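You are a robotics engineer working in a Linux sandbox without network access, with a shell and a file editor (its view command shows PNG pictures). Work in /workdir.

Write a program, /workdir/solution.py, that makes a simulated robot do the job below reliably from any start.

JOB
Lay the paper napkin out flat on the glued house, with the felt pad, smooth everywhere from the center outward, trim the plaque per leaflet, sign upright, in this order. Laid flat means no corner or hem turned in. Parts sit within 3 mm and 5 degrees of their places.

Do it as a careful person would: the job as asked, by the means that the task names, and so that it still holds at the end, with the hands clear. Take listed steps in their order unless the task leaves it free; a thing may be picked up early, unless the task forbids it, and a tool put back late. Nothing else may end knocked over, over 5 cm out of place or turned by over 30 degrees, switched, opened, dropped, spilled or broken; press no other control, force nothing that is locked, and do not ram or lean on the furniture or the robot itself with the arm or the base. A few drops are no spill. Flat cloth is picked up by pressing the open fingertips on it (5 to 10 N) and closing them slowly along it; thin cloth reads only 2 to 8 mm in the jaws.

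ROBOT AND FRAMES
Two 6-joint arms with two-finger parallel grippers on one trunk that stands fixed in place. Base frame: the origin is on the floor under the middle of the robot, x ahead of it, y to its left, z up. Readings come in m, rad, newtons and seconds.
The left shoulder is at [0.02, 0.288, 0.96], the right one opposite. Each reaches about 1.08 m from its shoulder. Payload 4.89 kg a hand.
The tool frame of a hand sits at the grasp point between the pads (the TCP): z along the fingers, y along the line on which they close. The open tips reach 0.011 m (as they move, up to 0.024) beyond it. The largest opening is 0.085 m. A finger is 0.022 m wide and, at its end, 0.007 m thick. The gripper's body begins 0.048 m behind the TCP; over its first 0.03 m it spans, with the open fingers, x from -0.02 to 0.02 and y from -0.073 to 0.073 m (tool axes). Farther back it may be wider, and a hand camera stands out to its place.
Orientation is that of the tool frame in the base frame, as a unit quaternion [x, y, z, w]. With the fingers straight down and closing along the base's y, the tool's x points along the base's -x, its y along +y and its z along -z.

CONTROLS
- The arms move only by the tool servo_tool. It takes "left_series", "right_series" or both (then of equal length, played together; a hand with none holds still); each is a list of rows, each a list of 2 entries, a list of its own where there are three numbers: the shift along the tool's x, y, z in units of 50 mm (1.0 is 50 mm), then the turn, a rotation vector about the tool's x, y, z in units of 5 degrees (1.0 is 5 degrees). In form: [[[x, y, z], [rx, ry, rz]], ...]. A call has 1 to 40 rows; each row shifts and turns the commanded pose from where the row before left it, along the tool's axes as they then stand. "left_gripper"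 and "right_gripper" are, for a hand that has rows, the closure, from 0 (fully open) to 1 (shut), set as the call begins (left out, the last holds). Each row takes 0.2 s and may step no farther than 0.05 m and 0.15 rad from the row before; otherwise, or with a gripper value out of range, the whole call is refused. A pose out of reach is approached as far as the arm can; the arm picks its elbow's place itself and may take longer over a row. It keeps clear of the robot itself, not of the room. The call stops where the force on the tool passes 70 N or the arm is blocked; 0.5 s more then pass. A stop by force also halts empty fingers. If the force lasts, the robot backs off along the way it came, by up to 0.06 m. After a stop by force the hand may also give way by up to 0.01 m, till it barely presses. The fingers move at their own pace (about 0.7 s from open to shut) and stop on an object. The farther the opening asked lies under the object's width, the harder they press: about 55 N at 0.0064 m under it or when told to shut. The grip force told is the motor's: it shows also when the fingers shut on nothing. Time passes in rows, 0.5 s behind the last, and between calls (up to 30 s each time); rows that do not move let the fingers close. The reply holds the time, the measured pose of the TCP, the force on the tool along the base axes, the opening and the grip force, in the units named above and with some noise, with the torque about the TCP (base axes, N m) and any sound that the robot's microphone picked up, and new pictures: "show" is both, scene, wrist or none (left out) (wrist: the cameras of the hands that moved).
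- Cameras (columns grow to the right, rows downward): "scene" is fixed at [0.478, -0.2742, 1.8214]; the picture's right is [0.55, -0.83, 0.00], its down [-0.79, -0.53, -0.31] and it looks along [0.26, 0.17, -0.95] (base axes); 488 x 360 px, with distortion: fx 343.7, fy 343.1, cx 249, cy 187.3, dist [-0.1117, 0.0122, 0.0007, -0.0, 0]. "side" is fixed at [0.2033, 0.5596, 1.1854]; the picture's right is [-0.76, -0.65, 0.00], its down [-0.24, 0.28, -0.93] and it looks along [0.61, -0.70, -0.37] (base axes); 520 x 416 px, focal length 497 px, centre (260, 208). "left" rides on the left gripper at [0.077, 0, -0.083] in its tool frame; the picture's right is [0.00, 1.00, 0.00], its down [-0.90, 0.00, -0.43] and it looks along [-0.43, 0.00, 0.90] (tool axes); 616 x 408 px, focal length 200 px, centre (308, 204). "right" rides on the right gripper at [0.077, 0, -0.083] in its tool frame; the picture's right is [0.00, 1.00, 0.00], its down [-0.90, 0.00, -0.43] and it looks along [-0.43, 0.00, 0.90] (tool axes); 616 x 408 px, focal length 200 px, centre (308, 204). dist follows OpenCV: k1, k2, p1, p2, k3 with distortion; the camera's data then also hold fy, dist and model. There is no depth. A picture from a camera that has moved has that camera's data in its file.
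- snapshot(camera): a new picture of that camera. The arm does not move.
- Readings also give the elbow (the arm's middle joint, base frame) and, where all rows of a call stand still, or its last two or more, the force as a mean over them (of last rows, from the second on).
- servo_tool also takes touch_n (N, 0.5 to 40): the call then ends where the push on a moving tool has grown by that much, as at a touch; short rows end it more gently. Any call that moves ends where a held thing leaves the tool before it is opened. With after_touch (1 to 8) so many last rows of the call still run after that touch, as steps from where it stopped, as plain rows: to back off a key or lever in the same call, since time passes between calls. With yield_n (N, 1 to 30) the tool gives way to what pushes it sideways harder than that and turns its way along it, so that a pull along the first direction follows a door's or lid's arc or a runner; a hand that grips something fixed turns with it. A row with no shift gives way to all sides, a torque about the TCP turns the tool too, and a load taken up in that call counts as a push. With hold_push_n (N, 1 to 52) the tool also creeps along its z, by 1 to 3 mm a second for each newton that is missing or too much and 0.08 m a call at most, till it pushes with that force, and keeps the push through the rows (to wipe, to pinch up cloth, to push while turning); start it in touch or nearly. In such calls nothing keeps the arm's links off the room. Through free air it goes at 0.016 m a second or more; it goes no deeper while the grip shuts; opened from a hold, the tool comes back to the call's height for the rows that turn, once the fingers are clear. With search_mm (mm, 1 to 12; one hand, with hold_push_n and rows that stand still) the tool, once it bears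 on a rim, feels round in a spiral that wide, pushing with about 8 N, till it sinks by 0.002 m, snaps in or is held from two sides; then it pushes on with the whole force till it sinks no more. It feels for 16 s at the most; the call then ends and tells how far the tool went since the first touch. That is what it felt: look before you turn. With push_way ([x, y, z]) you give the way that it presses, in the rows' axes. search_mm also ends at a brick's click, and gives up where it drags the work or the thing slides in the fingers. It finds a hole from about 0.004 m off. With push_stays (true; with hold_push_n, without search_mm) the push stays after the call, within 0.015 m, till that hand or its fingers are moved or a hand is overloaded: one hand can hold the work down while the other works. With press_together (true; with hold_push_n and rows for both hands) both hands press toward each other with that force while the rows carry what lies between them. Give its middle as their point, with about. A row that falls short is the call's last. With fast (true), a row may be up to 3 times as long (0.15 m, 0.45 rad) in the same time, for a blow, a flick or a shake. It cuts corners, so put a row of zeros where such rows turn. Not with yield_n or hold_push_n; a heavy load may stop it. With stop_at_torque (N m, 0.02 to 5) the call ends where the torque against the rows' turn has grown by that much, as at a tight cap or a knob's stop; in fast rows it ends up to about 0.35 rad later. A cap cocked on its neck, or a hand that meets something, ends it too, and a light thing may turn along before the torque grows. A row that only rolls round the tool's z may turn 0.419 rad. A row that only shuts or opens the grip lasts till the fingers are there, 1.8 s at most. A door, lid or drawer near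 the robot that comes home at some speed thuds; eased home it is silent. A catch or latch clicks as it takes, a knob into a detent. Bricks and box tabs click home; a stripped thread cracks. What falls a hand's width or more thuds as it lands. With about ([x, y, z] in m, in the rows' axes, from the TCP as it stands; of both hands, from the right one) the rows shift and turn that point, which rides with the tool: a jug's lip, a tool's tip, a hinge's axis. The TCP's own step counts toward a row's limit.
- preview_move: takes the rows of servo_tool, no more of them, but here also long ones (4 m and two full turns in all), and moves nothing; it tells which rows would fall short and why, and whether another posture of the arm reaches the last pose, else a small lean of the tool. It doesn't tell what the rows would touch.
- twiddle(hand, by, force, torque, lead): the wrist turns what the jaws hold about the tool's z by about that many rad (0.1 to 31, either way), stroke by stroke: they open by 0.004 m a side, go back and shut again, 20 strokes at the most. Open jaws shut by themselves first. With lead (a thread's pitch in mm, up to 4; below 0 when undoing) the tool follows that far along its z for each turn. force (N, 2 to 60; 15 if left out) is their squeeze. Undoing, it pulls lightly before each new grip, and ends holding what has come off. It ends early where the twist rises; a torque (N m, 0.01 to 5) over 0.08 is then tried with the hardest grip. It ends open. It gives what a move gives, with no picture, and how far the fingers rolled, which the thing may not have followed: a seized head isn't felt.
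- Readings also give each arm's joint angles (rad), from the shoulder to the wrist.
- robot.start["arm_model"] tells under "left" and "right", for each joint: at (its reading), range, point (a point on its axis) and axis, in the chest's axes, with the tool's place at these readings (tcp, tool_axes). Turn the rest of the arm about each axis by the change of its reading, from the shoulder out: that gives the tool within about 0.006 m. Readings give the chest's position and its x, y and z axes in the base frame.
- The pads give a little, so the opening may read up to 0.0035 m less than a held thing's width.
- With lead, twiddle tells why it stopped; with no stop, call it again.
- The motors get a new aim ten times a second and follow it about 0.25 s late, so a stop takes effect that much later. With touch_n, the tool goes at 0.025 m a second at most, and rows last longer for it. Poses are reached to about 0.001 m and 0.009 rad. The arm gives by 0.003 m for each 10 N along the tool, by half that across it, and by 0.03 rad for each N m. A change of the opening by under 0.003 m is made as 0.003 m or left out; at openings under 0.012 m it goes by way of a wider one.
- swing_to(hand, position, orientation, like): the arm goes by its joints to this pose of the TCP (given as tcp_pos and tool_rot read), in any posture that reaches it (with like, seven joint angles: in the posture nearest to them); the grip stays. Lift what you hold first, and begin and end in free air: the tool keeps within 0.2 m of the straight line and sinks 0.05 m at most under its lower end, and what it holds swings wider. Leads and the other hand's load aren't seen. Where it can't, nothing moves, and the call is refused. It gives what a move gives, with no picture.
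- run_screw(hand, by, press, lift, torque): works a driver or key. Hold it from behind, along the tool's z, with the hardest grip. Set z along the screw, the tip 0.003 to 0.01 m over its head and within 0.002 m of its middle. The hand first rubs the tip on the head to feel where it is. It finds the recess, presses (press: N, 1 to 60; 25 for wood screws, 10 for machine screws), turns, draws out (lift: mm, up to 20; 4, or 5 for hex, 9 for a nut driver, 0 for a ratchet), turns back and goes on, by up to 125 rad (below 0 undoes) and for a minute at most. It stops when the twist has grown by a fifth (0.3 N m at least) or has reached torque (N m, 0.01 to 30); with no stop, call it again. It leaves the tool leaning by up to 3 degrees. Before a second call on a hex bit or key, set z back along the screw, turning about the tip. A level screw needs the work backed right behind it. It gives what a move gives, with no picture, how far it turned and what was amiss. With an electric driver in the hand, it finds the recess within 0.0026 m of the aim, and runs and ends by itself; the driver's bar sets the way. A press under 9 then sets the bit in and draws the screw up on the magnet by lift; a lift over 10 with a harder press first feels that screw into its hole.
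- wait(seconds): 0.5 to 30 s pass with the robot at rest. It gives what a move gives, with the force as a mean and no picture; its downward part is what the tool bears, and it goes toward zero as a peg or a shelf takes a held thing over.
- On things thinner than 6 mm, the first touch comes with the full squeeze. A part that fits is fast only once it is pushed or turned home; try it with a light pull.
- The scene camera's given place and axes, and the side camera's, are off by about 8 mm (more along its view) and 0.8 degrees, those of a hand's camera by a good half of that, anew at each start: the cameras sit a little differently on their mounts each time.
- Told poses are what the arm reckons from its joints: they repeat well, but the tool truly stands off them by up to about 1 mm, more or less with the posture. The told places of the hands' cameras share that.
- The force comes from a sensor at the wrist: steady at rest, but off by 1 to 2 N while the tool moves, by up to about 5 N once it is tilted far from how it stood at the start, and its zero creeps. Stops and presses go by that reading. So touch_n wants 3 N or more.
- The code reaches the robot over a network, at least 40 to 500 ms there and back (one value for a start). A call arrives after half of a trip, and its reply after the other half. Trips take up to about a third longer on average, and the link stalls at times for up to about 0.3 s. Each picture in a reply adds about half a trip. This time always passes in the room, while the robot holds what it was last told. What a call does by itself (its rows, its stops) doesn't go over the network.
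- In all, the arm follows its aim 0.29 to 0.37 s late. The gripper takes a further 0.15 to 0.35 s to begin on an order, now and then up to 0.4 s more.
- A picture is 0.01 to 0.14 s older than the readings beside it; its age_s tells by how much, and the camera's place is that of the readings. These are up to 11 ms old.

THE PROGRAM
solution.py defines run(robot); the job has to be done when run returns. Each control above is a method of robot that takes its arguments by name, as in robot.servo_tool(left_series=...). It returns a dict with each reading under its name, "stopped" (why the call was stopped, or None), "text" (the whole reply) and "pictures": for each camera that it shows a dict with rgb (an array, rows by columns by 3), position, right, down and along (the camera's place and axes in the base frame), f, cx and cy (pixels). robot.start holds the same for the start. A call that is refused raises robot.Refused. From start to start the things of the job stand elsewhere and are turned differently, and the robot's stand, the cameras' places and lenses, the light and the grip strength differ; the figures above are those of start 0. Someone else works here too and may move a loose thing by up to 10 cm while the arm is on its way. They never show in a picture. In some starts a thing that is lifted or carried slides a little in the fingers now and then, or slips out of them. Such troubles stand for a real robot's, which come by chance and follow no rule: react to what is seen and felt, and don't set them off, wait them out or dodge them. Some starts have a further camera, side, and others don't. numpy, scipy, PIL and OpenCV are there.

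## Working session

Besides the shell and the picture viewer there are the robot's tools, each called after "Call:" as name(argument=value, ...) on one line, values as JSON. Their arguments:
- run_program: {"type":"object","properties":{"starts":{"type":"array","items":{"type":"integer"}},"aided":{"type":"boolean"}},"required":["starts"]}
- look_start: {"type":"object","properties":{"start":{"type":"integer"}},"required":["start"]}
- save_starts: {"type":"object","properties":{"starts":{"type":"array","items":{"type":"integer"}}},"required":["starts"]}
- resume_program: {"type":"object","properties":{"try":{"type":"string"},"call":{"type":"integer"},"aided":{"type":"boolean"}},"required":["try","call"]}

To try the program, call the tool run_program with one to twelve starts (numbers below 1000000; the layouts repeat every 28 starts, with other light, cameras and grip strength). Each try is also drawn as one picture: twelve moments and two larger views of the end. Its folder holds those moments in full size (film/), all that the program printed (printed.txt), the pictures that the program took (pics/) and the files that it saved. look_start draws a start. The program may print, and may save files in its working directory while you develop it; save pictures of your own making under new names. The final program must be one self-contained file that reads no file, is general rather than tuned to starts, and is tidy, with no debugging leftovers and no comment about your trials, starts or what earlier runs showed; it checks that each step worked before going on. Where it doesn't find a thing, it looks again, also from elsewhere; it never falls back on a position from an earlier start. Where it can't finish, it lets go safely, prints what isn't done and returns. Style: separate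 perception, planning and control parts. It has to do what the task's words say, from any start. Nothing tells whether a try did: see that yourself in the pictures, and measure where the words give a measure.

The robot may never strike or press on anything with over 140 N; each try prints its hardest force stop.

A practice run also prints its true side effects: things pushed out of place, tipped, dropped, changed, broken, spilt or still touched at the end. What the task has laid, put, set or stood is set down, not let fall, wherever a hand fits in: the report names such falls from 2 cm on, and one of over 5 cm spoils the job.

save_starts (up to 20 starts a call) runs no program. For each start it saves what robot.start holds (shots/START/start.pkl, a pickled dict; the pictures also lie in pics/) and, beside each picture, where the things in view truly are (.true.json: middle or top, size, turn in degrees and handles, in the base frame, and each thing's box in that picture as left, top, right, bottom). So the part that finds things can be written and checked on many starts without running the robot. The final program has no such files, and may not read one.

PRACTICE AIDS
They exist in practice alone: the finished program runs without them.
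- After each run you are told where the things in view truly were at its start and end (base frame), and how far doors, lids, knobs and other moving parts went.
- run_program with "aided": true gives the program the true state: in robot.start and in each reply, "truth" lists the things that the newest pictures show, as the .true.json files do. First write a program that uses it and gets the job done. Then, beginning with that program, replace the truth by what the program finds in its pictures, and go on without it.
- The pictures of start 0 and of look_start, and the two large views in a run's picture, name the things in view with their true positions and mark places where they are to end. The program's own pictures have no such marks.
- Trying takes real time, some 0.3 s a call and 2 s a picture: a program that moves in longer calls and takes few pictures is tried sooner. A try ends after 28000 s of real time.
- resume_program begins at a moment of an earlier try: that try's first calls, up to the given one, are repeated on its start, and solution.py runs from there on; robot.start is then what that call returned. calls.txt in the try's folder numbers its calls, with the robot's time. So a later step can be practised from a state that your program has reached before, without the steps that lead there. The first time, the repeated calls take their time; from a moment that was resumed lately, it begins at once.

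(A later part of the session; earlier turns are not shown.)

```bash
cd /workdir; cat src/a_head.py src/b_kit.py src/c_see.py
```

```text
"""Lay and smooth the napkin on the plaque's house, then trim the plaque per leaflet.

The file has five parts: the kit and the hand as known beforehand, geometry, perception,
planning and control. Lengths are in metres and angles in degrees unless told otherwise.
A pose is a 4 x 4 matrix in the robot's base frame.
"""
import itertools
from contextlib import contextmanager, suppress
from dataclasses import dataclass, field, replace
from functools import cached_property, lru_cache, partial

import cv2
import numpy as np
from scipy import ndimage
from scipy.spatial import cKDTree
from scipy.spatial.transform import Rotation

MM = 0.001
UP = np.array([0.0, 0.0, 1.0])


class Trouble(Exception):
    """A step could not be done."""


class Slipped(Trouble):
    """A thing has slipped in, or out of, the hand that held it."""


# ======================================================================================
# Geometry
# ======================================================================================

def pose_of(position=(0, 0, 0), rotation=np.eye(3)):
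    pose = np.eye(4)
    pose[:3, :3], pose[:3, 3] = rotation, position
    return pose


def turned(vector):
    """The rotation matrix of a rotation vector in radians."""
    return cv2.Rodrigues(np.asarray(vector, float))[0]


def turn_of(rotation):
    """The rotation vector of a rotation matrix, in radians."""
    return Rotation.from_matrix(rotation[:3, :3]).as_rotvec()


def upright(x=0.0, y=0.0, z=0.0, yaw=0.0):
    return pose_of((x, y, z), turned(np.radians(yaw) * UP))


def yaw_of(pose):
    return heading(pose[:2, 0])


def tilt_of(pose):
    return np.degrees(np.arccos(np.clip(pose[2, 2], -1, 1)))


def inverse(pose):
    return pose_of(-pose[:3, :3].T @ pose[:3, 3], pose[:3, :3].T)


def transform(pose, points):
    return np.asarray(points) @ pose[:3, :3].T + pose[:3, 3]


def shifted(pose, shift):
    return pose_of(pose[:3, 3] + shift, pose[:3, :3])


def raised(pose, height):
    return shifted(pose, height * UP)


def backed(pose, length):
    """The pose of a hand that has gone back along its fingers."""
    return pose @ upright(z=-length)


def nudged(pose, step):
    """The pose after a shift and a turn (radians) in its own axes."""
    return pose @ pose_of(step[:3], turned(step[3:6]))


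def distance(a, b):
    return np.linalg.norm(a[:3, 3] - b[:3, 3])


def level_distance(a, b):
    return np.linalg.norm(a[:2, 3] - b[:2, 3])


def angle_between(a, b):
    return np.degrees(np.linalg.norm(turn_of(a[:3, :3].T @ b[:3, :3])))


def nearest_turned(poses, pose):
    """Of some poses, the one that is turned least from a given one."""
    return min(poses, key=lambda option: angle_between(option, pose))


def unit(vector):
    return vector / np.linalg.norm(vector, axis=-1, keepdims=True)


def at_height(points, z):
    return np.column_stack([points, np.broadcast_to(z, len(points))])


def heading(direction):
    return np.degrees(np.arctan2(direction[1], direction[0]))


def hand_down(yaw, lean=0.0):
    """Tool axes with the fingers down and the camera behind them as seen along the yaw.

    With a lean the fingers point that much forward and the camera comes down.
    """
    lean = turned([0, -np.radians(lean), 0])
    return turned(np.radians(yaw) * UP) @ lean @ np.diag([-1.0, 1.0, -1.0])


def leaning(direction, angle):
    """The rotation that swings what points down toward a level direction."""
    return turned(np.radians(angle) * unit(np.cross([*direction[:2], 0], UP)))


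def along_outline(outline, spacing):
    """Points round a polygon: its corners, and more between them so that none is far from the next."""
    return np.vstack([np.linspace(a, b, int(np.linalg.norm(b - a) / spacing) + 1, endpoint=False)
                      for a, b in zip(outline, np.roll(outline, -1, axis=0))])


def outline_distance(outline, points):
    """Distance of points in the plane from a polygon, negative inside it."""
    sides = np.roll(outline, -1, axis=0) - outline
    offset = points[:, None] - outline
    along = np.clip((offset * sides).sum(2) / (sides ** 2).sum(1), 0, 1)
    gap = np.linalg.norm(offset - along[..., None] * sides, axis=2).min(1)
    spans = (offset[..., 1] < 0) != (offset[..., 1] < sides[:, 1])
    left = (sides[:, 0] * offset[..., 1] > sides[:, 1] * offset[..., 0]) == (sides[:, 1] > 0)
    return np.where((spans & left).sum(1) % 2, -gap, gap)


# ======================================================================================
# The kit, as the leaflet draws it, and the hand
# ======================================================================================

TABLE = 0.740
BOARD_TOP = 18 * MM
HOUSE_TOP = 38 * MM
PEG_HEIGHT = 8 * MM


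def polygon(*corners):
    return np.array(corners, float) * MM


def rectangle(length, width):
    x, y = length / 2, width / 2
    return polygon((-x, -y), (x, -y), (x, y), (-x, y))


def mirrored(*right_half):
    """A polygon from its right half, listed from the bottom up."""
    return polygon(*right_half, *[(-x, y) for x, y in reversed(right_half) if x])


def rosette(radii, count):
    angles = np.pi / 2 + 2 * np.pi * np.arange(count) / count
    return np.resize(radii, count)[:, None] * np.column_stack([np.cos(angles), np.sin(angles)]) * MM


@dataclass(frozen=True, eq=False)
class Shape:
    """A prism on its own xy plane that looks the same after `symmetry` turns about z."""
    name: str
    outline: np.ndarray
    height: float
    colour: str
    symmetry: int = 1
    base: float = 0.0

    @property
    def radius(self):
        return np.linalg.norm(self.outline, axis=1).max()

    @property
    def corners(self):
        return np.vstack([at_height(self.outline, self.base), at_height(self.outline, self.height)])

    @property
    def turns(self):
        return [upright(yaw=360 * k / self.symmetry) for k in range(self.symmetry)]

    @property
    def overturned(self):
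        """The turn that swaps its top and bottom and keeps a mirrored outline."""
        return pose_of(self.height * UP, turned([0, np.pi, 0]))

    @cached_property
    def rests(self):
        """Its poses on a floor: upright, toppled onto each long side with its length along x, overturned."""
        rests = [np.eye(4)]
        hull = cv2.approxPolyDP(cv2.convexHull(np.float32(self.outline / MM)), 1, True)[:, 0] * MM
        for a, b in zip(hull, np.roll(hull, -1, axis=0)):
            if np.linalg.norm(b - a) > 40 * MM and self.height > 10 * MM:
                along = np.append(unit(b - a), 0)
                axes = np.array([along, -UP, np.cross(UP, along)])
                low, high = np.percentile(self.corners @ axes.T, (0, 100), axis=0)
                rests.append(pose_of(-low - (high - low) / 2 * (1 - UP), axes))
        return [*rests, self.overturned]

    @cached_property
    def top(self):
        """Points all over its top."""
        steps = np.arange(-self.radius, self.radius, max(4 * MM, self.radius / 25))
        grid = np.stack(np.meshgrid(steps, steps), axis=-1).reshape(-1, 2)
        inner = grid[outline_distance(self.outline, grid) < 0]
        return at_height(np.vstack([inner, along_outline(self.outline, 3 * MM)]), self.height)

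    @cached_property
    def sides(self):
        """Points round its sides, at heights where fingers meet them."""
        rim = along_outline(self.outline, 1.5 * MM)
        return np.vstack([at_height(rim, z) for z in (max(self.base, 4 * MM), self.height)])

    def upper_side(self, pose):
        """Points all over what shows of it from above when it has a pose."""
        levels = [1] if tilt_of(pose) < 10 else np.linspace(0, 1, 8)
        return transform(pose, np.vstack([self.top * (1, 1, level) for level in levels]))


GABLE = mirrored((54, -84), (54, 24), (0, 84))
BOARD = Shape("board", rectangle(268.5, 278.5), BOARD_TOP, "board")
HOUSE = Shape("house", GABLE, HOUSE_TOP, "white", base=BOARD_TOP)
NAPKIN = Shape("napkin", GABLE, 0.5 * MM, "checked")
PAD = Shape("felt pad", mirrored((21.5, -13.5), (23.5, -11.5), (23.5, 11.5), (21.5, 13.5)),
            37.5 * MM, "teal", 2, base=5.5 * MM)  # its handle, which stands on the felt
CHIMNEY = Shape("chimney", polygon((11, -38.5), (11, 38.5), (-11, 38.5), (-11, -14.5)),
                30 * MM, "red")
SLAT = Shape("roof slat", mirrored((42, -7), (57.5, 7)), 32 * MM, "dark")
TREE = Shape("tree", mirrored((8, -41), (8, -23), (25, -23), (11.5, 0), (19, 0), (8, 19), (13, 19),
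                              (0, 41)), 26 * MM, "green")
STAR = Shape("star", rosette((26, 13), 10), 20 * MM, "gold", 5)
DISC = Shape("snowflake disc", rosette((21,), 36), 20 * MM, "blue", 6)
SIGN = Shape("sign", rectangle(100, 26), 20 * MM, "cream")
HOLES = {CHIMNEY: polygon((0, -4.5), (0, 22)), SLAT: polygon((-26, 0), (26, 0)),
         TREE: polygon((0, -11), (0, 12)), STAR: polygon((0, 0)), DISC: polygon((0, 0)),
         SIGN: polygon((-25, 0), (25, 0))}  # for the pegs
LETTERS = (polygon((-33, -8), (-33, 8), (-21, -8), (-21, 8)),
           polygon((-7.5, 8.5), (-13, 6), (-14.5, 0), (-13, -6), (-7.5, -8.5), (-2, -6), (-0.5, 0),
                   (-2, 6), (-7.5, 8.5)),
           polygon((17, 8), (7.5, 8), (7.5, 0), (14, 0), (7.5, 0), (7.5, -8), (17, -8)),
           polygon((26, 8), (26, -8), (36, -8)))


@dataclass(frozen=True, eq=False)
class Place:
    """Where a trimming belongs on the plaque, whose y points to the roof's ridge."""
    shape: Shape
    pose: np.ndarray


PLACES = [Place(shape, upright(x * MM, y * MM, BOARD_TOP, yaw)) for shape, x, y, yaw in (
    (CHIMNEY, 47.1, 93, 0), (SLAT, 34.8, 62.5, -48), (SLAT, -34.8, 62.5, 48), (TREE, 102, -51, 0),
    (TREE, -102, -51, 0), (DISC, 104, 98, 0), (STAR, -95, 98, 0), (SIGN, 0, -120, 0))]  # in order
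LOOSE = (NAPKIN, PAD, CHIMNEY, STAR, DISC, SLAT, SLAT, TREE, TREE, SIGN)  # the plainest first


@dataclass(frozen=True)
class Grip:
    """A way to take a thing, in its own axes and in millimetres."""
    x: float
    y: float
    yaw: float    # of the direction square to the line on which the fingers close
    width: float
    tips: float   # how high above its bottom the fingers end
    cost: float = 0.0


PINCH = Grip(0, 70, 90, 1.6, 0)
RIM_GRIP = Grip(0, 0, 0, 28, 5.1)  # the fingertips bear on the rim of the pad's felt
# Grips between two points cost much, for a part may turn in them and be squeezed out.
GRIPS = {PAD: [Grip(x, 0, 0, 28, 12, abs(x) / 10) for x in (0, -13, 13)],
         CHIMNEY: [Grip(0, 10.5, 90, 22, 8), Grip(0, 10.5, 90, 22, 22, 3), Grip(0, 27, 90, 22, 8, 3),
                   Grip(0, -4, 90, 22, 8, 3)],
         SLAT: [Grip(x, 0, 0, 14, 22.5, abs(x) / 30) for x in (0, -32, 35)],
         TREE: [*(Grip(0, -37 - back, 90, 16, 4, back / 10) for back in (0, 2, 4)), Grip(0, 4, 90, 38, 4, 3),
                Grip(12.5, 9, 21.3, 68.7, 4, 4), Grip(-12.5, 9, -21.3, 68.7, 4, 4)],
         STAR: [Grip(0, 3.6, 0, 44.8, 4), Grip(0, 4, 90, 49.5, 4, 1.5)],
         DISC: [Grip(0, 0, yaw, 42, 4) for yaw in (0, 20, 40)],
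         SIGN: [Grip(x, 0, 0, 26, 4, abs(x) / 15) for x in (0, -20, 20)]}

HANDS = ("left", "right")
FULL_OPENING = 85 * MM
CAMERA = np.array([77, 0, -83]) * MM


def other_hand(side):
    return HANDS[side == "left"]


def tip_reach(opening):
    """How far the fingertips stand beyond the TCP."""
    return np.interp(opening / MM, [0, 17, 25, 34, 42.5, 51, 59, 68, 77, 85],
                     [23.9, 24.3, 24.1, 23.4, 21.9, 20.6, 19.1, 16.8, 13.8, 10.9]) * MM


def hand_boxes(opening):
    """The hand as boxes in the tool frame, each by its low and high corner; finger pads first."""
    inner, tip = opening / 2 / MM, tip_reach(opening) / MM
    finger = [((-11, inner, tip - 38), (11, inner + 8, tip)),
              ((-11, inner, tip - 38), (11, inner + 13, tip - 10)),
              ((-14, inner, tip - 46), (14, inner + 18, tip - 34)),
              ((-14, inner, tip - 66), (14, inner + 31, tip - 45)),
              ((-20, 10 + max(inner - 25, 0), -95), (20, max(inner + 31, 66), tip - 60))]
    boxes = []
    for (x0, y0, z0), (x1, y1, z1) in finger:
        boxes += [((x0, y0, z0), (x1, y1, z1)), ((x0, -y1, z0), (x1, -y0, z1))]
    boxes += [((-20, -30, -80), (20, 30, -58)), ((-36, -48, -200), (36, 48, -70)),
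              ((-59, -25, -130), (-30, 25, -72)), ((38, -22, -125), (100, 22, -75))]
    return np.array(boxes, float) * MM


def box_corners(box):
    return np.array(list(itertools.product(*box.T)))


def box_points(box, spacing):
    """Points all over the faces of a box."""
    steps = [np.linspace(low, high, int((high - low) / spacing) + 2) for low, high in box.T]
    points = np.array(list(itertools.product(*steps)))
    return points[((points == box[0]) | (points == box[1])).any(1)]


# ======================================================================================
# Perception
# ======================================================================================

@dataclass(eq=False)
class Eye:
    """What is learnt about one hand's camera: how it truly sits, and the tint it gives the table."""
    mount: np.ndarray
    error: np.ndarray = field(default_factory=lambda: np.eye(4))
    wood: np.ndarray = None


@dataclass(frozen=True)
class Area:
    """A rectangle in a plane, cut into square cells; rows run along y."""
    low: tuple
    high: tuple
    cell: float

    @classmethod
    def around(cls, centre, reach, cell):
        return cls(tuple(centre[:2] - reach), tuple(centre[:2] + reach), cell)

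    def near(self, centre, reach):
        """The part of it that lies round a point."""
        centre = np.clip(centre[:2], self.low, self.high)
        return Area(tuple(np.maximum(centre - reach, self.low)), tuple(np.minimum(centre + reach, self.high)),
                    self.cell)

    @property
    def points(self):
        x, y = (np.arange(low, high + 1e-9, self.cell) for low, high in zip(self.low, self.high))
        return np.stack(np.meshgrid(x, y), axis=-1)

    @property
    def spots(self):
        return self.points.reshape(-1, 2)

    def index(self, points):
        return (np.asarray(points)[..., :2] - self.low) / self.cell


WORKSPACE = Area((0.54, -0.72), (1.10, 0.56), 2 * MM)
ROOM = Area((0.48, -0.85), (1.20, 0.65), 5 * MM)  # as far as the hands come


def ramp(value, zero, one):
    return np.clip((value - zero) / (one - zero), 0, 1)


def likeness_of(colour, warm, yellow, light):
    """How much a tint (log red/green, log green/blue, log green, over the table's) is a colour."""
    grey = ramp(yellow, -0.14, -0.28) * ramp(warm, -0.50, -0.36)
    recipes = {
        "red": lambda: ramp(warm, 0.18, 0.48),
        "green": lambda: ramp(warm, -0.22, -0.44) * ramp(yellow, -0.30, -0.20),
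        "teal": lambda: ramp(warm, -0.22, -0.46) * ramp(yellow, -0.08, -0.20) * ramp(yellow, -0.6, -0.45),
        "gold": lambda: ramp(yellow, 0.10, 0.34),
        "blue": lambda: ramp(yellow, -0.22, -0.44) * ramp(warm, 0.1, -0.1) * ramp(warm - yellow, -0.1, 0.1),
        "dark": lambda: np.maximum(grey * ramp(light, -0.25, -0.55), ramp(light, -1.15, -1.55))
< truncated lines 400-662 >
...pright(yaw=yaw) @ rest, area.cell),
                                     borderType=cv2.BORDER_REPLICATE) for yaw in yaws])
    best, points, found = answers.max(0), area.points, []
    for other, pose in avoid:
        best[covered(other, pose, area, 3 * MM)] = 0
    for _ in range(count):
        row, column = np.unravel_index(best.argmax(), best.shape)
        if best[row, column] < 0.25:
            break
        window = np.s_[max(row - 8, 0):row + 9, max(column - 8, 0):column + 9]
        by_yaw = answers[(slice(None), *window)].reshape(len(yaws), -1)
        peaks = by_yaw.max(1)
        peaks[peaks < ndimage.maximum_filter1d(peaks, 5, mode="wrap")] = 0
        starts = [upright(*points[window].reshape(-1, 2)[by_yaw[k].argmax()], floor, yaws[k])
                  for k in np.argsort(-peaks)[:4] if peaks[k] > 0.7 * peaks.max()]
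        near = nearest_views(views, starts[0])
        fit = best_fit(fit_pose([(shape, rest)], start, near) for start in starts)
        in_reach = ramp(fit.pose[0, 3], 1.15, 0.95)  # what shows farther out is mostly the leaflet
        fit = Fit(fit.pose @ rest, fit.support * ramp(peaks.max(), -0.6, 1) * in_reach, fit.length)
        if all(distance(fit.pose, other.pose) > 15 * MM for other in found):
            found.append(fit)
        best[covered(shape, starts[0] @ rest, area, 10 * MM)] = 0
    return sorted(found, key=lambda fit: -fit.support)


def find_things(views, worktop, plaque):
    """The likeliest pose of each loose thing that shows in the views, as (shape, pose)."""
    found = []
    for shape in dict.fromkeys(LOOSE):
        count = LOOSE.count(shape)
        fits = sightings(shape, views, worktop, count=count + 2, avoid=[(BOARD, plaque), *found])
        found += [(shape, fit.pose) for fit in fits[:count]]
    return found


def find_again(shape, views, area, solids, sure=0.7):
    """Sightings of a thing in any of its rests on the table, the board or the house, the best first.

    `solids` are the (shape, pose) of the board, the house and then all the other things.
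    A sighting with the support `sure` ends the search.
    """
    found = []
    rests = shape.rests if shape is CHIMNEY else shape.rests[:-1]  # the others keep their outline when overturned
    for rest, (level, floor) in itertools.product(rests, enumerate((0, BOARD_TOP, HOUSE_TOP))):
        for fit in sightings(shape, views, area, TABLE + floor, rest, 3, avoid=solids[level:]):
            under, pose = solids[max(level - 1, 0)]
            if not level or outline_distance(under.outline, (inverse(pose) @ fit.pose)[None, :2, 3]) < 0:
                found.append(fit)
        if any(fit.support > sure for fit in found):
            break
    note("again", shape.name, [("%.2f t%.0f" % (fit.support, tilt_of(fit.pose)), truth_error(shape, fit.pose)) for fit in sorted(found, key=lambda fit: -fit.support)[:2]])
    return sorted(found, key=lambda fit: -fit.support)


def find_upset(shape, guess, views, area, solids):
    """The best fit, in views from several sides, of a thing that may have toppled or lean on something."""
    alike = [(other, pose) for other, pose in solids if other is shape]
    fit_from = partial(fit_pose, [(shape, np.eye(4))], views=views, blockers=alike)
    starts = [guess, *(fit.pose for fit in find_again(shape, views, area, solids, sure=1)[:5])]
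    level = best_fit(fit_from(start) for start in starts)
    free = best_fit(fit_from(raised(start, height), spread=ANYHOW, searches=(14, 10, 6, 4, 2, 2))
                    for start in starts for height in (0, 8 * MM))
    note("upset %.2f %.2f" % (level.support, free.support), truth_error(shape, level.pose), truth_error(shape, free.pose), "%.0f %.0f" % (tilt_of(level.pose), tilt_of(free.pose)))
    return free if free.support > level.support + 0.1 else level


def find_plaque(assembly, guess, view, blockers):
    """The plaque with all that is on it, where it was or else a hand's width or so from there."""
    def fit_from(shift):
        return fit_pose(assembly, shifted(guess, (*shift, 0)), [view], searches=(14, 8, 4, 2, 2),
                        blockers=blockers)
    fit = fit_from((0, 0))
    if fit.support > FOUND:
        return fit
    return best_fit(map(fit_from, Area.around(np.zeros(2), 0.1, 0.025).spots))


def fit_held(shape, guess, view, alike):
    """The pose of a thing in the fingers. It is taken to sit level unless it has plainly slid.

    `alike` are the (shape, pose) of things behind it that have its colour.
    """
    fit_from = partial(fit_pose, [(shape, np.eye(4))], views=[view], blockers=alike)
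    level = fit_from(guess, spread=LEVEL, searches=(12, 6, 3, 2, 2))
    starts = [shifted(guess, (along * view.tool[:3, 0] - down * UP) * MM)
              for along in (-6, 0, 6) for down in (0, 4, 8)]
    slid = best_fit(fit_from(start, spread=SLID, searches=(8, 4, 2, 2), axes=view.tool[:3, :3])
                    for start in starts)
    note("held", shape.name, "%.2f %.2f" % (level.support, slid.support), brief(inverse(guess) @ level.pose), brief(inverse(guess) @ slid.pose))
    if distance(level.pose, guess) > 3 * MM and level.support < 0.6:
        level = Fit(guess, 0.0, 0)
    has_slid = shape is not PAD and slid.support > max(level.support + 0.05, 0.7) and (
        slid.support > level.support + 0.12 or angle_between(slid.pose, guess) > 4)
    fit = slid if has_slid else level
    return replace(fit, pose=read_marking(DISC, fit.pose, view)) if shape is DISC else fit


def nearest_views(views, pose, count=2):
    def remoteness(view):
        shown = sample(view.clear(10), view.project(pose[None, None, :3, 3]))[0, 0]
        return distance(view.pose, pose) + (not shown)
    return sorted(views, key=remoteness)[:count]


def top_face(shape, pose, view, area):
    """The green channel of a part's top, laid out in the part's own axes."""
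    return sample(view.rgb[..., 1], view.pixels_of(area, pose @ upright(z=shape.height)))


def snowflake_arms(pose, view):
    """How plainly six light arms show on the disc, and how they are turned, as a complex number."""
    area = Area.around(np.zeros(2), 17 * MM, 0.5 * MM)
    spots = area.points @ [1, 1j]
    ring = (abs(spots) > 12 * MM) & (abs(spots) < 16.5 * MM)
    light = top_face(DISC, pose, view, area)[ring]
    return ((light - light.mean()) * np.exp(6j * np.angle(spots[ring] / 1j))).sum() / (light.sum() + 1)


def read_marking(shape, pose, view):
    """The pose turned so that the lettering or the snowflake stands upright in it."""
    if shape is SIGN:
        area = Area((-40 * MM, -10 * MM), (40 * MM, 10 * MM), 0.5 * MM)
        letters = np.zeros(area.points.shape[:2], np.float32)
        cv2.polylines(letters, [np.int32(area.index(stroke)) for stroke in LETTERS], False, 1, 3)
        letters = cv2.GaussianBlur(letters, (0, 0), 2)
        face = top_face(shape, pose, view, area)
        ink = cv2.GaussianBlur(face, (0, 0), 10) - face
        return pose @ upright(yaw=180 * ((ink * letters).sum() < (ink[::-1, ::-1] * letters).sum()))
    if shape is DISC:
        return pose @ upright(yaw=np.degrees(np.angle(snowflake_arms(pose, view))) / 6)
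    return pose


def is_upside_down(shape, pose, view, holder=np.eye(4)):
    """Whether the view shows a thing's bottom where its top was thought to be. A hand may be holding it.

    Peg holes and the pad's felt are on the bottom; the snowflake and the sign's letters are on top.
    """
    def seen(image, points):
        return sample(image, view.project(transform(pose, points)[None]))[0]
    if shape in (SLAT, TREE, STAR):
        holes = at_height(HOLES[shape], shape.height)
        hole = max(holes, key=lambda hole: np.linalg.norm(transform(pose, hole) - holder[:3, 3]))
        spots = hole + at_height(Area.around(np.zeros(2), 4 * MM, 0.5 * MM).spots, 0)
        step, tint = 6 * MM * np.eye(3)[int(shape is not SLAT)], cv2.GaussianBlur(view.tint, (0, 0), 1)
        before, middle, after = (seen(tint, spots + k * step) for k in (-1, 0, 1))
        glint = (shape is STAR) & (middle[:, 2] > before[:, 2])
        contrast = (((middle - before) * (middle - after)).sum(1) * ~glint).max()
        note("underside %.3f" % max(contrast, 0) ** 0.5)
        return contrast > 0.25 ** 2
    face = shape.top[outline_distance(shape.outline, shape.top[:, :2]) < -3 * MM]
    if shape is PAD:
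        return seen(view.likeness(shape.colour), face).mean() < 0.15
    if shape is DISC:
        return abs(snowflake_arms(pose, view)) < 0.03
    note("underside %.3f" % np.ptp(np.percentile(seen(view.tint[..., 0], face), (30, 95))))
    return shape is SIGN and np.ptp(np.percentile(seen(view.tint[..., 0], face), (30, 95))) < 0.08


def sits(place, plaque, view, fitted):
    """Whether the view shows a trimming in its place."""
    shape, expected = place.shape, plaque @ place.pose
    before = [(HOUSE, plaque), *((other.shape, plaque @ other.pose) for other in fitted if other is not place)]
    fit_from = partial(fit_pose, [(shape, np.eye(4))], expected, [view], blockers=before)
    seated, free = fit_from(spread=SEATED, searches=(3, 2, 2)), fit_from(searches=(6, 4, 2, 2))
    fit = free if free.support > seated.support + 0.15 else seated
    pose = read_marking(shape, fit.pose, view)
    note("  sits", shape.name[:4], "%.2f %d" % (fit.support, fit.length), brief(inverse(expected) @ pose), truth_place(shape, place.pose))
    turn = angle_between(nearest_turned([pose @ turn for turn in shape.turns], expected), expected)
    return fit.support > FOUND and distance(pose, expected) < 3.5 * MM and turn < 3.5


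class Print:
    """The napkin's pattern as it showed on the table, by which it is found again on the house."""
    AREA = Area((-54 * MM, -84 * MM), (54 * MM, 84 * MM), 1 * MM)
    SEARCH = Area((-76 * MM, -106 * MM), (76 * MM, 106 * MM), 1 * MM)

    def __init__(self, view, pose):
        self.pattern = self.tones(view, pose, self.AREA)
        self.depth = -outline_distance(GABLE, self.AREA.spots).reshape(self.pattern.shape)

    @staticmethod
    def tones(view, pose, area):
        face = sample(view.rgb[..., 1], view.pixels_of(area, pose @ upright(z=NAPKIN.height)))
        return cv2.GaussianBlur(np.log(face + 30), (0, 0), 1.5)

    @staticmethod
    def evened(tones):
        """The tones with the same contrast everywhere, for the print pales where it lies in the glue."""
        detail = tones - cv2.GaussianBlur(tones, (0, 0), 4)
        return detail / np.sqrt(cv2.GaussianBlur(detail ** 2, (0, 0), 4) + 0.03 ** 2)

    def match(self, view, guess, mask):
        scores = cv2.matchTemplate(self.evened(self.tones(view, guess, self.SEARCH)), self.evened(self.pattern),
                                   cv2.TM_CCOEFF_NORMED, mask=np.float32(mask))
        scores = cv2.resize(np.nan_to_num(scores, posinf=0), None, fx=3, fy=3, interpolation=cv2.INTER_CUBIC)
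        row, column = np.array(np.unravel_index(scores.argmax(), scores.shape)) - len(scores) // 2
        return Fit(guess @ upright(column * MM / 3, row * MM / 3), float(scores.max()), 0)

    def find(self, view, guess, below=np.inf):
        """Where the napkin lies near a pose, judged by what shows of it below some y.

        The support tells how well its pattern shows.
        """
        shown = sample(view.clear(15), view.pixels_of(self.AREA, guess)) > 0
        mask = shown & (self.depth > 2 * MM) & (self.AREA.points[..., 1] < below)
        if mask.mean() < 0.15:
            return Fit(guess, 0.0, 0)
        for yaws in (np.arange(-24, 25, 3), np.arange(-2, 2.1, 0.25)):
            fit = best_fit(self.match(view, guess @ upright(yaw=yaw), mask) for yaw in yaws)
            guess = fit.pose
        return fit

    def compare(self, view, pose):
        """How well the napkin agrees with its pattern, and how much its worst patch differs.

        Each is about 1 at most: for full agreement, and for a fold.
        """
        inside = self.depth > 5 * MM
        seen, known = ((tones - tones[inside].mean()) / tones[inside].std()
                       for tones in (self.tones(view, pose, self.AREA), self.pattern))
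        span = np.ones((9, 9), np.uint8)
        beyond = np.maximum(seen - cv2.dilate(known, span), cv2.erode(known, span) - seen)
        flaw = ndimage.uniform_filter(np.maximum(beyond, 0) * inside, 9).max() / np.ptp(known[inside])
        return (seen * known)[inside].mean(), flaw


def bare_table(views, known, z):
    """For each cell of the room at a height, how many views show wood through it and how many show it."""
    bare = shown = 0
    for view in views:
        clear, pixels = view.clear(6, known), view.pixels_of(ROOM, upright(z=z))
        wood = cv2.erode(view.likeness("table"), np.ones((3, 3), np.uint8)) * clear
        bare, shown = bare + (sample(wood, pixels) > 0.5), shown + (sample(clear, pixels) > 0)
    return bare, shown


def find_worktop(views, plaque):
    """The part of the workspace that lies within the table's front edge and its right end."""
    def first_rise(within, axis):
        share = (bare * within).sum(axis) / np.maximum((shown * within).sum(axis), 40)
        return np.argmax(ndimage.minimum_filter1d(share, 3) > 0.6 * np.percentile(share, 85)) - 1
    bare, shown = bare_table(views, [(BOARD, plaque), (HOUSE, plaque)], TABLE)
    x, y = np.moveaxis(ROOM.points, 2, 0)
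    front = x[0, first_rise(abs(y) < 0.45, axis=0)]
    return replace(WORKSPACE, low=(front, y[first_rise((x > front) & (x < 1.0), axis=1), 0]))


def survey_clutter(views, known, worktop, plaque):
    """Points on top of whatever stands about besides the known things, and points of bare table.

    What hides the table from most views stands on it: if slim it is taken to be tall, if broad to
    be low, and behind the plaque it is the leaflet, which leans back. A cabinet adjoins the table's
    near right corner.
    """
    bare, shown = np.swapaxes([bare_table(views, known, TABLE + z * MM) for z in (0, 10, 20)], 0, 1)
    (x, y), (front, end) = np.moveaxis(ROOM.points, 2, 0), worktop.low
    hidden = (shown > 4 * bare) & (x > front + 0.012) & (y > end + 0.012)
    solid = hidden.all(0) & ndimage.binary_opening(hidden[0], np.ones((2, 2)))
    for shape, pose in known:
        solid &= ~covered(shape, pose, ROOM, 22 * MM)
    broad = ndimage.binary_dilation(ndimage.binary_opening(solid, np.ones((7, 7))), iterations=4)
    heights = ndimage.binary_dilation(solid, iterations=2) * np.where(broad, 35 * MM, 70 * MM)
    behind = (x > plaque[0, 3] + 0.13) & (abs(y - plaque[1, 3]) < 0.36)
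    leaflet = np.logical_or.accumulate(ndimage.binary_opening(solid & behind, np.ones((5, 3))), 1)
    heights[behind] = 1.5 * ROOM.cell * np.cumsum(leaflet, axis=1)[behind]
    heights[(x < front + 0.03) & (y < end - 0.01)] = 0.175
    standing = (heights > 0) & (heights < 0.25)
    inland = (x > front + 0.06) & (y > end + 0.06) & (heights == 0)
    return at_height(ROOM.points[standing], TABLE + heights[standing]), ROOM.points[inland]
```

```bash
cd /workdir; sed -n 55,332p src/c_see.py
```

```text
    recipes = {
        "red": lambda: ramp(warm, 0.18, 0.48),
        "green": lambda: ramp(warm, -0.22, -0.44) * ramp(yellow, -0.30, -0.20),
        "teal": lambda: ramp(warm, -0.22, -0.46) * ramp(yellow, -0.08, -0.20) * ramp(yellow, -0.6, -0.45),
        "gold": lambda: ramp(yellow, 0.10, 0.34),
        "blue": lambda: ramp(yellow, -0.22, -0.44) * ramp(warm, 0.1, -0.1) * ramp(warm - yellow, -0.1, 0.1),
        "dark": lambda: np.maximum(grey * ramp(light, -0.25, -0.55), ramp(light, -1.15, -1.55))
        * ramp(abs(warm + 0.16), 0.34, 0.22),
        "cream": lambda: ramp(yellow, -0.12, -0.24) * ramp(warm, -0.42, -0.30) * ramp(light, -0.8, -0.45),
        "white": lambda: grey * ramp(warm, 0.02, -0.08) * ramp(light, -0.8, -0.45),
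        "checked": lambda: grey * ramp(warm, 0.1, 0.0) * ramp(yellow, -0.6, -0.48),
        "board": lambda: ramp(yellow + warm + 0.3 * light, -0.02, -0.32),
        "table": lambda: ramp(abs(yellow - 0.02), 0.20, 0.12) * ramp(abs(warm), 0.13, 0.08)
        * ramp(light - cv2.medianBlur(np.uint8(50 * light + 150), 31) / 50 + 3, -0.45, -0.30),
    }
    return recipes[colour]().astype(np.float32)


def camera_pose(picture):
    axes = np.column_stack([picture["right"], picture["down"], picture["along"]])
    return pose_of(picture["position"], Rotation.from_matrix(axes).as_matrix())


def sample(image, pixels):
    """The image's values at pixel coordinates, given as an array of rows of them."""
    return cv2.remap(image, (pixels - 0.5).astype(np.float32), None, cv2.INTER_LINEAR)


def fill(image, corners, value=1):
    cv2.fillPoly(image, [np.round(np.clip(corners, -4e3, 4e3) * 16).astype(np.int32)], value, shift=4)


class View:
    """One picture of a hand's camera."""

    def __init__(self, picture, eye, opening):
        self.eye, self.opening = eye, opening
        self.rgb = picture["rgb"].astype(np.float32)
        self.told = camera_pose(picture)
        self.focal, self.centre = picture["f"], np.array([picture["cx"], picture["cy"]])
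        logs = np.log(cv2.GaussianBlur(self.rgb, (0, 0), 0.7) + 8)
        self.tint = np.dstack([logs[..., 0] - logs[..., 1], logs[..., 1] - logs[..., 2], logs[..., 1]])
        self._likeness = {}

    @property
    def pose(self):
        return self.told @ self.eye.error

    @property
    def tool(self):
        return self.told @ inverse(self.eye.mount)

    def project(self, points):
        seen = transform(inverse(self.pose), points)
        return seen[..., :2] / np.maximum(seen[..., 2:], 1e-3) * self.focal + self.centre

    def clear(self, margin=3, blockers=()):
        """Where the picture isn't hidden by the hand or by any (shape, pose) of the blockers."""
        hand = np.zeros(self.rgb.shape[:2], np.uint8)
        hand[[0, -1]] = hand[:, [0, -1]] = 1
        for shape, pose in blockers:
            hand |= silhouette(shape, pose, self)
        for box in hand_boxes(self.opening)[:-2]:
            corners = box_corners(box)
            corners[:, 2] = np.maximum(corners[:, 2], -0.1)
            pixels = self.project(transform(self.tool, corners)).astype(np.float32)
            fill(hand, cv2.convexHull(pixels)[:, 0] - 0.5)
        return 1 - cv2.dilate(hand, np.ones((2 * margin + 1,) * 2, np.uint8))

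    def likeness(self, colour):
        if colour not in self._likeness:
            warm, yellow = np.moveaxis(self.tint[..., :2] - self.eye.wood, 2, 0)
            wood = (abs(warm) < 0.1) & (abs(yellow) < 0.15)
            light = self.tint[..., 2] - np.percentile(self.tint[wood, 2] if wood.any() else 5.0, 80)
            self._likeness[colour] = likeness_of(colour, warm, yellow, light)
        return self._likeness[colour]

    def pixels_of(self, area, plane):
        """Where the cells of an area in the xy plane of a pose lie in the picture."""
        points = area.points
        return self.project(transform(plane, np.dstack([points, np.zeros(points.shape[:2])])))


def table_tint(views):
    """The commonest tint in the workspace, which is that of the table's wood."""
    area = replace(WORKSPACE, cell=5 * MM)
    tints = []
    for view in views:
        pixels = view.pixels_of(area, upright(z=TABLE))
        tints.append(sample(view.tint, pixels)[sample(view.clear(12), pixels) > 0][:, :2])
    tints = np.vstack(tints)
    tints = tints[tints.sum(1) > np.percentile(tints.sum(1), 40)]
    middle = np.median(tints, axis=0)
    return np.median(tints[np.linalg.norm(tints - middle, axis=1) < 0.1], axis=0)


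def draw_prism(image, pixels):
    """Fills the picture of a prism, given by its bottom corners and then its top corners."""
    bottom, top = np.split(pixels, 2)
    for face in (bottom, top, *np.stack([bottom, top, np.roll(top, 1, 0), np.roll(bottom, 1, 0)], 1)):
        fill(image, face)


def silhouette(shape, pose, view):
    mask = np.zeros(view.rgb.shape[:2], np.uint8)
    draw_prism(mask, view.project(transform(pose, shape.corners)) - 0.5)
    return mask


def contour(shape, pose, view, clear):
    """Points on the visible rim of a shape, with their pixels and the outward normals there."""
    eye = transform(inverse(pose), view.pose[:3, 3])
    here, ahead = shape.outline, np.roll(shape.outline, -1, axis=0)
    outward = unit(ahead - here) @ [[0, -1], [1, 0]]
    facing = ((eye[:2] - here) * outward).sum(1) > 0
    edges = []
    for a, b, normal, faces, last in zip(here, ahead, outward, facing, np.roll(facing, 1)):
        if faces != (eye[2] > shape.height):
            edges.append(([*a, shape.height], [*b, shape.height], [*-normal, -1]))
        if faces != (eye[2] < shape.base):
            edges.append(([*a, shape.base], [*b, shape.base], [*-normal, 1]))
        if faces != last:
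            edges.append(([*a, shape.base], [*a, shape.height], [*unit(b - a), 0]))
    points, along, inward = [], [], []
    for a, b, inside in np.array(edges):
        length = np.linalg.norm(b - a)
        count = int(length * view.focal / np.linalg.norm((a + b) / 2 - eye) / 2.5) + 1
        points.append(a + (np.arange(count)[:, None] + 0.5) / count * (b - a))
        along.append(np.tile((b - a) / length, (count, 1)))
        inward.append(np.tile(inside, (count, 1)))
    points, along, inward = (np.vstack(part) for part in (points, along, inward))
    pixels, ahead, within = (view.project(transform(pose, points + 0.1 * MM * step))
                             for step in (0, along, inward))
    normals = unit(ahead - pixels + 1e-9) @ [[0, -1], [1, 0]]
    normals *= -np.sign(((within - pixels) * normals).sum(1, keepdims=True))
    beside = np.stack([pixels, pixels + 2.5 * normals], axis=1)
    shown = sample(clear, beside).all(1) & (sample(silhouette(shape, pose, view), beside)[:, 1] == 0)
    return points[shown], pixels[shown], normals[shown]


def find_edges(view, colour, pixels, normals, search):
    """How far along each normal the colour ends, and how plainly. A short search is a fine one."""
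    step, side = 0.25, 10
    offsets = np.arange(-search - side * step, search + side * step + 0.01, step)
    line = pixels[:, None] + offsets[:, None] * normals[:, None]
    like = sample(view.likeness(colour), line)
    contrast = ndimage.correlate1d(like, np.r_[np.ones(side), 0, -np.ones(side)] / side, axis=1)
    if search > 2:
        plain = contrast * (1 - 0.4 * abs(offsets) / search)
    else:
        tones = sample(view.rgb, line)
        across = unit(tones[:, 4:side + 2].mean(1) - tones[:, -side - 2:-4].mean(1) + 1e-6)
        plain = -ndimage.gaussian_filter1d((tones * across[:, None]).sum(2), 2.0, axis=1, order=1)
    best = plain[:, side:-side].argmax(1) + side
    before, peak, after = (plain[np.arange(len(best)), best + k] for k in (-1, 0, 1))
    between = np.clip(0.5 * (before - after) / np.minimum(before - 2 * peak + after, -1e-6), -1, 1)
    return offsets[best] + step * between, ramp(contrast[np.arange(len(best)), best], 0.1, 0.4)


@dataclass
class Fit:
    pose: np.ndarray
    support: float  # the share of the visible rim that lies on an edge of the right colour
    length: float   # the visible rim, in points


def best_fit(fits):
    return max(fits, key=lambda fit: fit.support, default=Fit(np.eye(4), 0.0, 0))


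FOUND = 0.4  # the least support of a fit that is believed

# How far a thing may well be from where it is thought to be: three shifts, three turns in radians.
ON_TABLE = np.array([20 * MM, 20 * MM, 0, 0, 0, 0.5])
LEVEL = np.array([3 * MM, 3 * MM, 0.2 * MM, 0.002, 0.002, 0.05])
SEATED = np.array([0.3 * MM, 0.3 * MM, 0, 0, 0, 0.005])
ANYHOW = np.array([10 * MM, 10 * MM, 10 * MM, 0.3, 0.3, 0.3])
SLID = np.array([6 * MM, 1 * MM, 6 * MM, 0.01, 0.2, 0.04])


def fit_pose(bodies, pose, views, spread=ON_TABLE, searches=(8, 4, 2, 2), axes=np.eye(3),
             calibrate=False, blockers=()):
    """Moves a rigid group of (shape, place in the group) till its rims lie on the pictures' edges.

    `spread` is how far it may well be off, in shifts along and turns (radians) about `axes`.
    With `calibrate`, the views are of one camera, and the way it sits is corrected too.
    `blockers` are (shape, pose) of things in front of the group.
    """
    spread = np.r_[spread, np.repeat([8 * MM, 0.015], 3) * calibrate, 0.4]
    total = np.zeros(13)
    for search in searches:
        matches, rim = [], 0
        for view in views:
            clear = view.clear(3, blockers)
            for shape, place in bodies:
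                points, pixels, normals = contour(shape, pose @ place, view, clear)
                if len(points):
                    offsets, weights = find_edges(view, shape.colour, pixels, normals, search)
                    edges = pixels + offsets[:, None] * normals
                    matches.append((view, transform(place, points), edges, normals, weights))
                    rim += len(points)
        if rim < 8:
            return Fit(pose, 0.0, rim)
        weights = np.concatenate([match[-1] for match in matches])
        for _ in range(4):
            misses, slopes = (np.concatenate(part) for part in
                              zip(*(edge_misses(pose, axes, *match[:-1]) for match in matches)))
            misses -= total[12]
            trust = weights / (1 + (misses / (0.3 * search)) ** 2)
            slopes = slopes * spread
            normal = slopes.T @ (slopes * trust[:, None]) + np.eye(13)
            pull = slopes.T @ (trust * misses) + total / np.maximum(spread, 1e-12)
            step = -np.linalg.solve(normal, pull) * spread
            total += step
            pose = pose_of(pose[:3, 3] + axes @ step[:3], turned(axes @ step[3:6]) @ pose[:3, :3])
            if calibrate:
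                views[0].eye.error = nudged(views[0].eye.error, step[6:12])
    return Fit(pose, np.mean(weights * ramp(abs(misses), 1.3, 0.7)), rim)


def edge_misses(pose, axes, view, points, edges, normals):
    """By how many pixels the points miss their edges, and how that changes with the unknowns."""
    arms = points @ pose[:3, :3].T
    seen = transform(inverse(view.pose), arms + pose[:3, 3])
    flat = seen[:, :2] / seen[:, 2:]
    misses = ((flat * view.focal + view.centre - edges) * normals).sum(1)
    in_camera = np.column_stack([normals, -(normals * flat).sum(1)]) * view.focal / seen[:, 2:]
    in_base = in_camera @ view.pose[:3, :3].T
    return misses, np.column_stack([in_base @ axes, np.cross(arms, in_base) @ axes, -in_camera,
                                    -np.cross(seen, in_camera), -np.ones(len(seen))])


def colour_map(colour, views, area, z):
    """The likeness to a colour on a level plane, from the views that look down on it best."""
    total = weight = 1e-9
    for view in views:
        pixels = view.pixels_of(area, upright(z=z))
        aside = np.linalg.norm(area.points - view.pose[:2, 3], axis=2) / (view.pose[2, 3] - z)
        share = sample(view.clear(), pixels) / (1 + aside ** 2) ** 5
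        total, weight = total + share * sample(view.likeness(colour), pixels), weight + share
    return (total / weight * (weight > 1e-8)).astype(np.float32)


def covered(shape, pose, area, margin):
    """The cells of an area that lie under a thing or within a margin of it."""
    mask = np.zeros(area.points.shape[:2], np.uint8)
    draw_prism(mask, area.index(transform(pose, shape.corners)))
    return cv2.distanceTransform(1 - mask, cv2.DIST_L2, 3) * area.cell <= margin


def stencil(shape, pose, cell):
    """Weights that answer to a shape's footprint and to its lack just round it."""
    corners = transform(pose, shape.corners)[:, :2] / cell
    half = int(abs(corners).max()) + 7
    inside = np.zeros((2 * half + 1,) * 2, np.uint8)
    draw_prism(inside, corners + half)
    gap = cv2.distanceTransform(1 - inside, cv2.DIST_L2, 3) * cell
    border = (gap > 2 * MM) & (gap < 10 * MM)
    return (inside / inside.sum() - border / border.sum()).astype(np.float32)


def sightings(shape, views, area, floor=TABLE, rest=np.eye(4), count=3, avoid=()):
    """The likeliest poses of a shape that lies in a given way on a floor, the best first.

    `avoid` holds the (shape, pose) of other things, which it is not to be mistaken for.
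    """
    heights = transform(rest, shape.corners)[:, 2]
    evidence = colour_map(shape.colour, views, area, floor + (heights.min() + heights.max()) / 2)
    yaws = np.arange(0, 360 / (shape.symmetry if tilt_of(rest) < 1 else 1), 8.0)
    answers = np.array([cv2.filter2D(evidence, -1, stencil(shape, upright(yaw=yaw) @ rest, area.cell),
                                     borderType=cv2.BORDER_REPLICATE) for yaw in yaws])
    best, points, found = answers.max(0), area.points, []
    for other, pose in avoid:
        best[covered(other, pose, area, 3 * MM)] = 0
    for _ in range(count):
        row, column = np.unravel_index(best.argmax(), best.shape)
        if best[row, column] < 0.25:
            break
```

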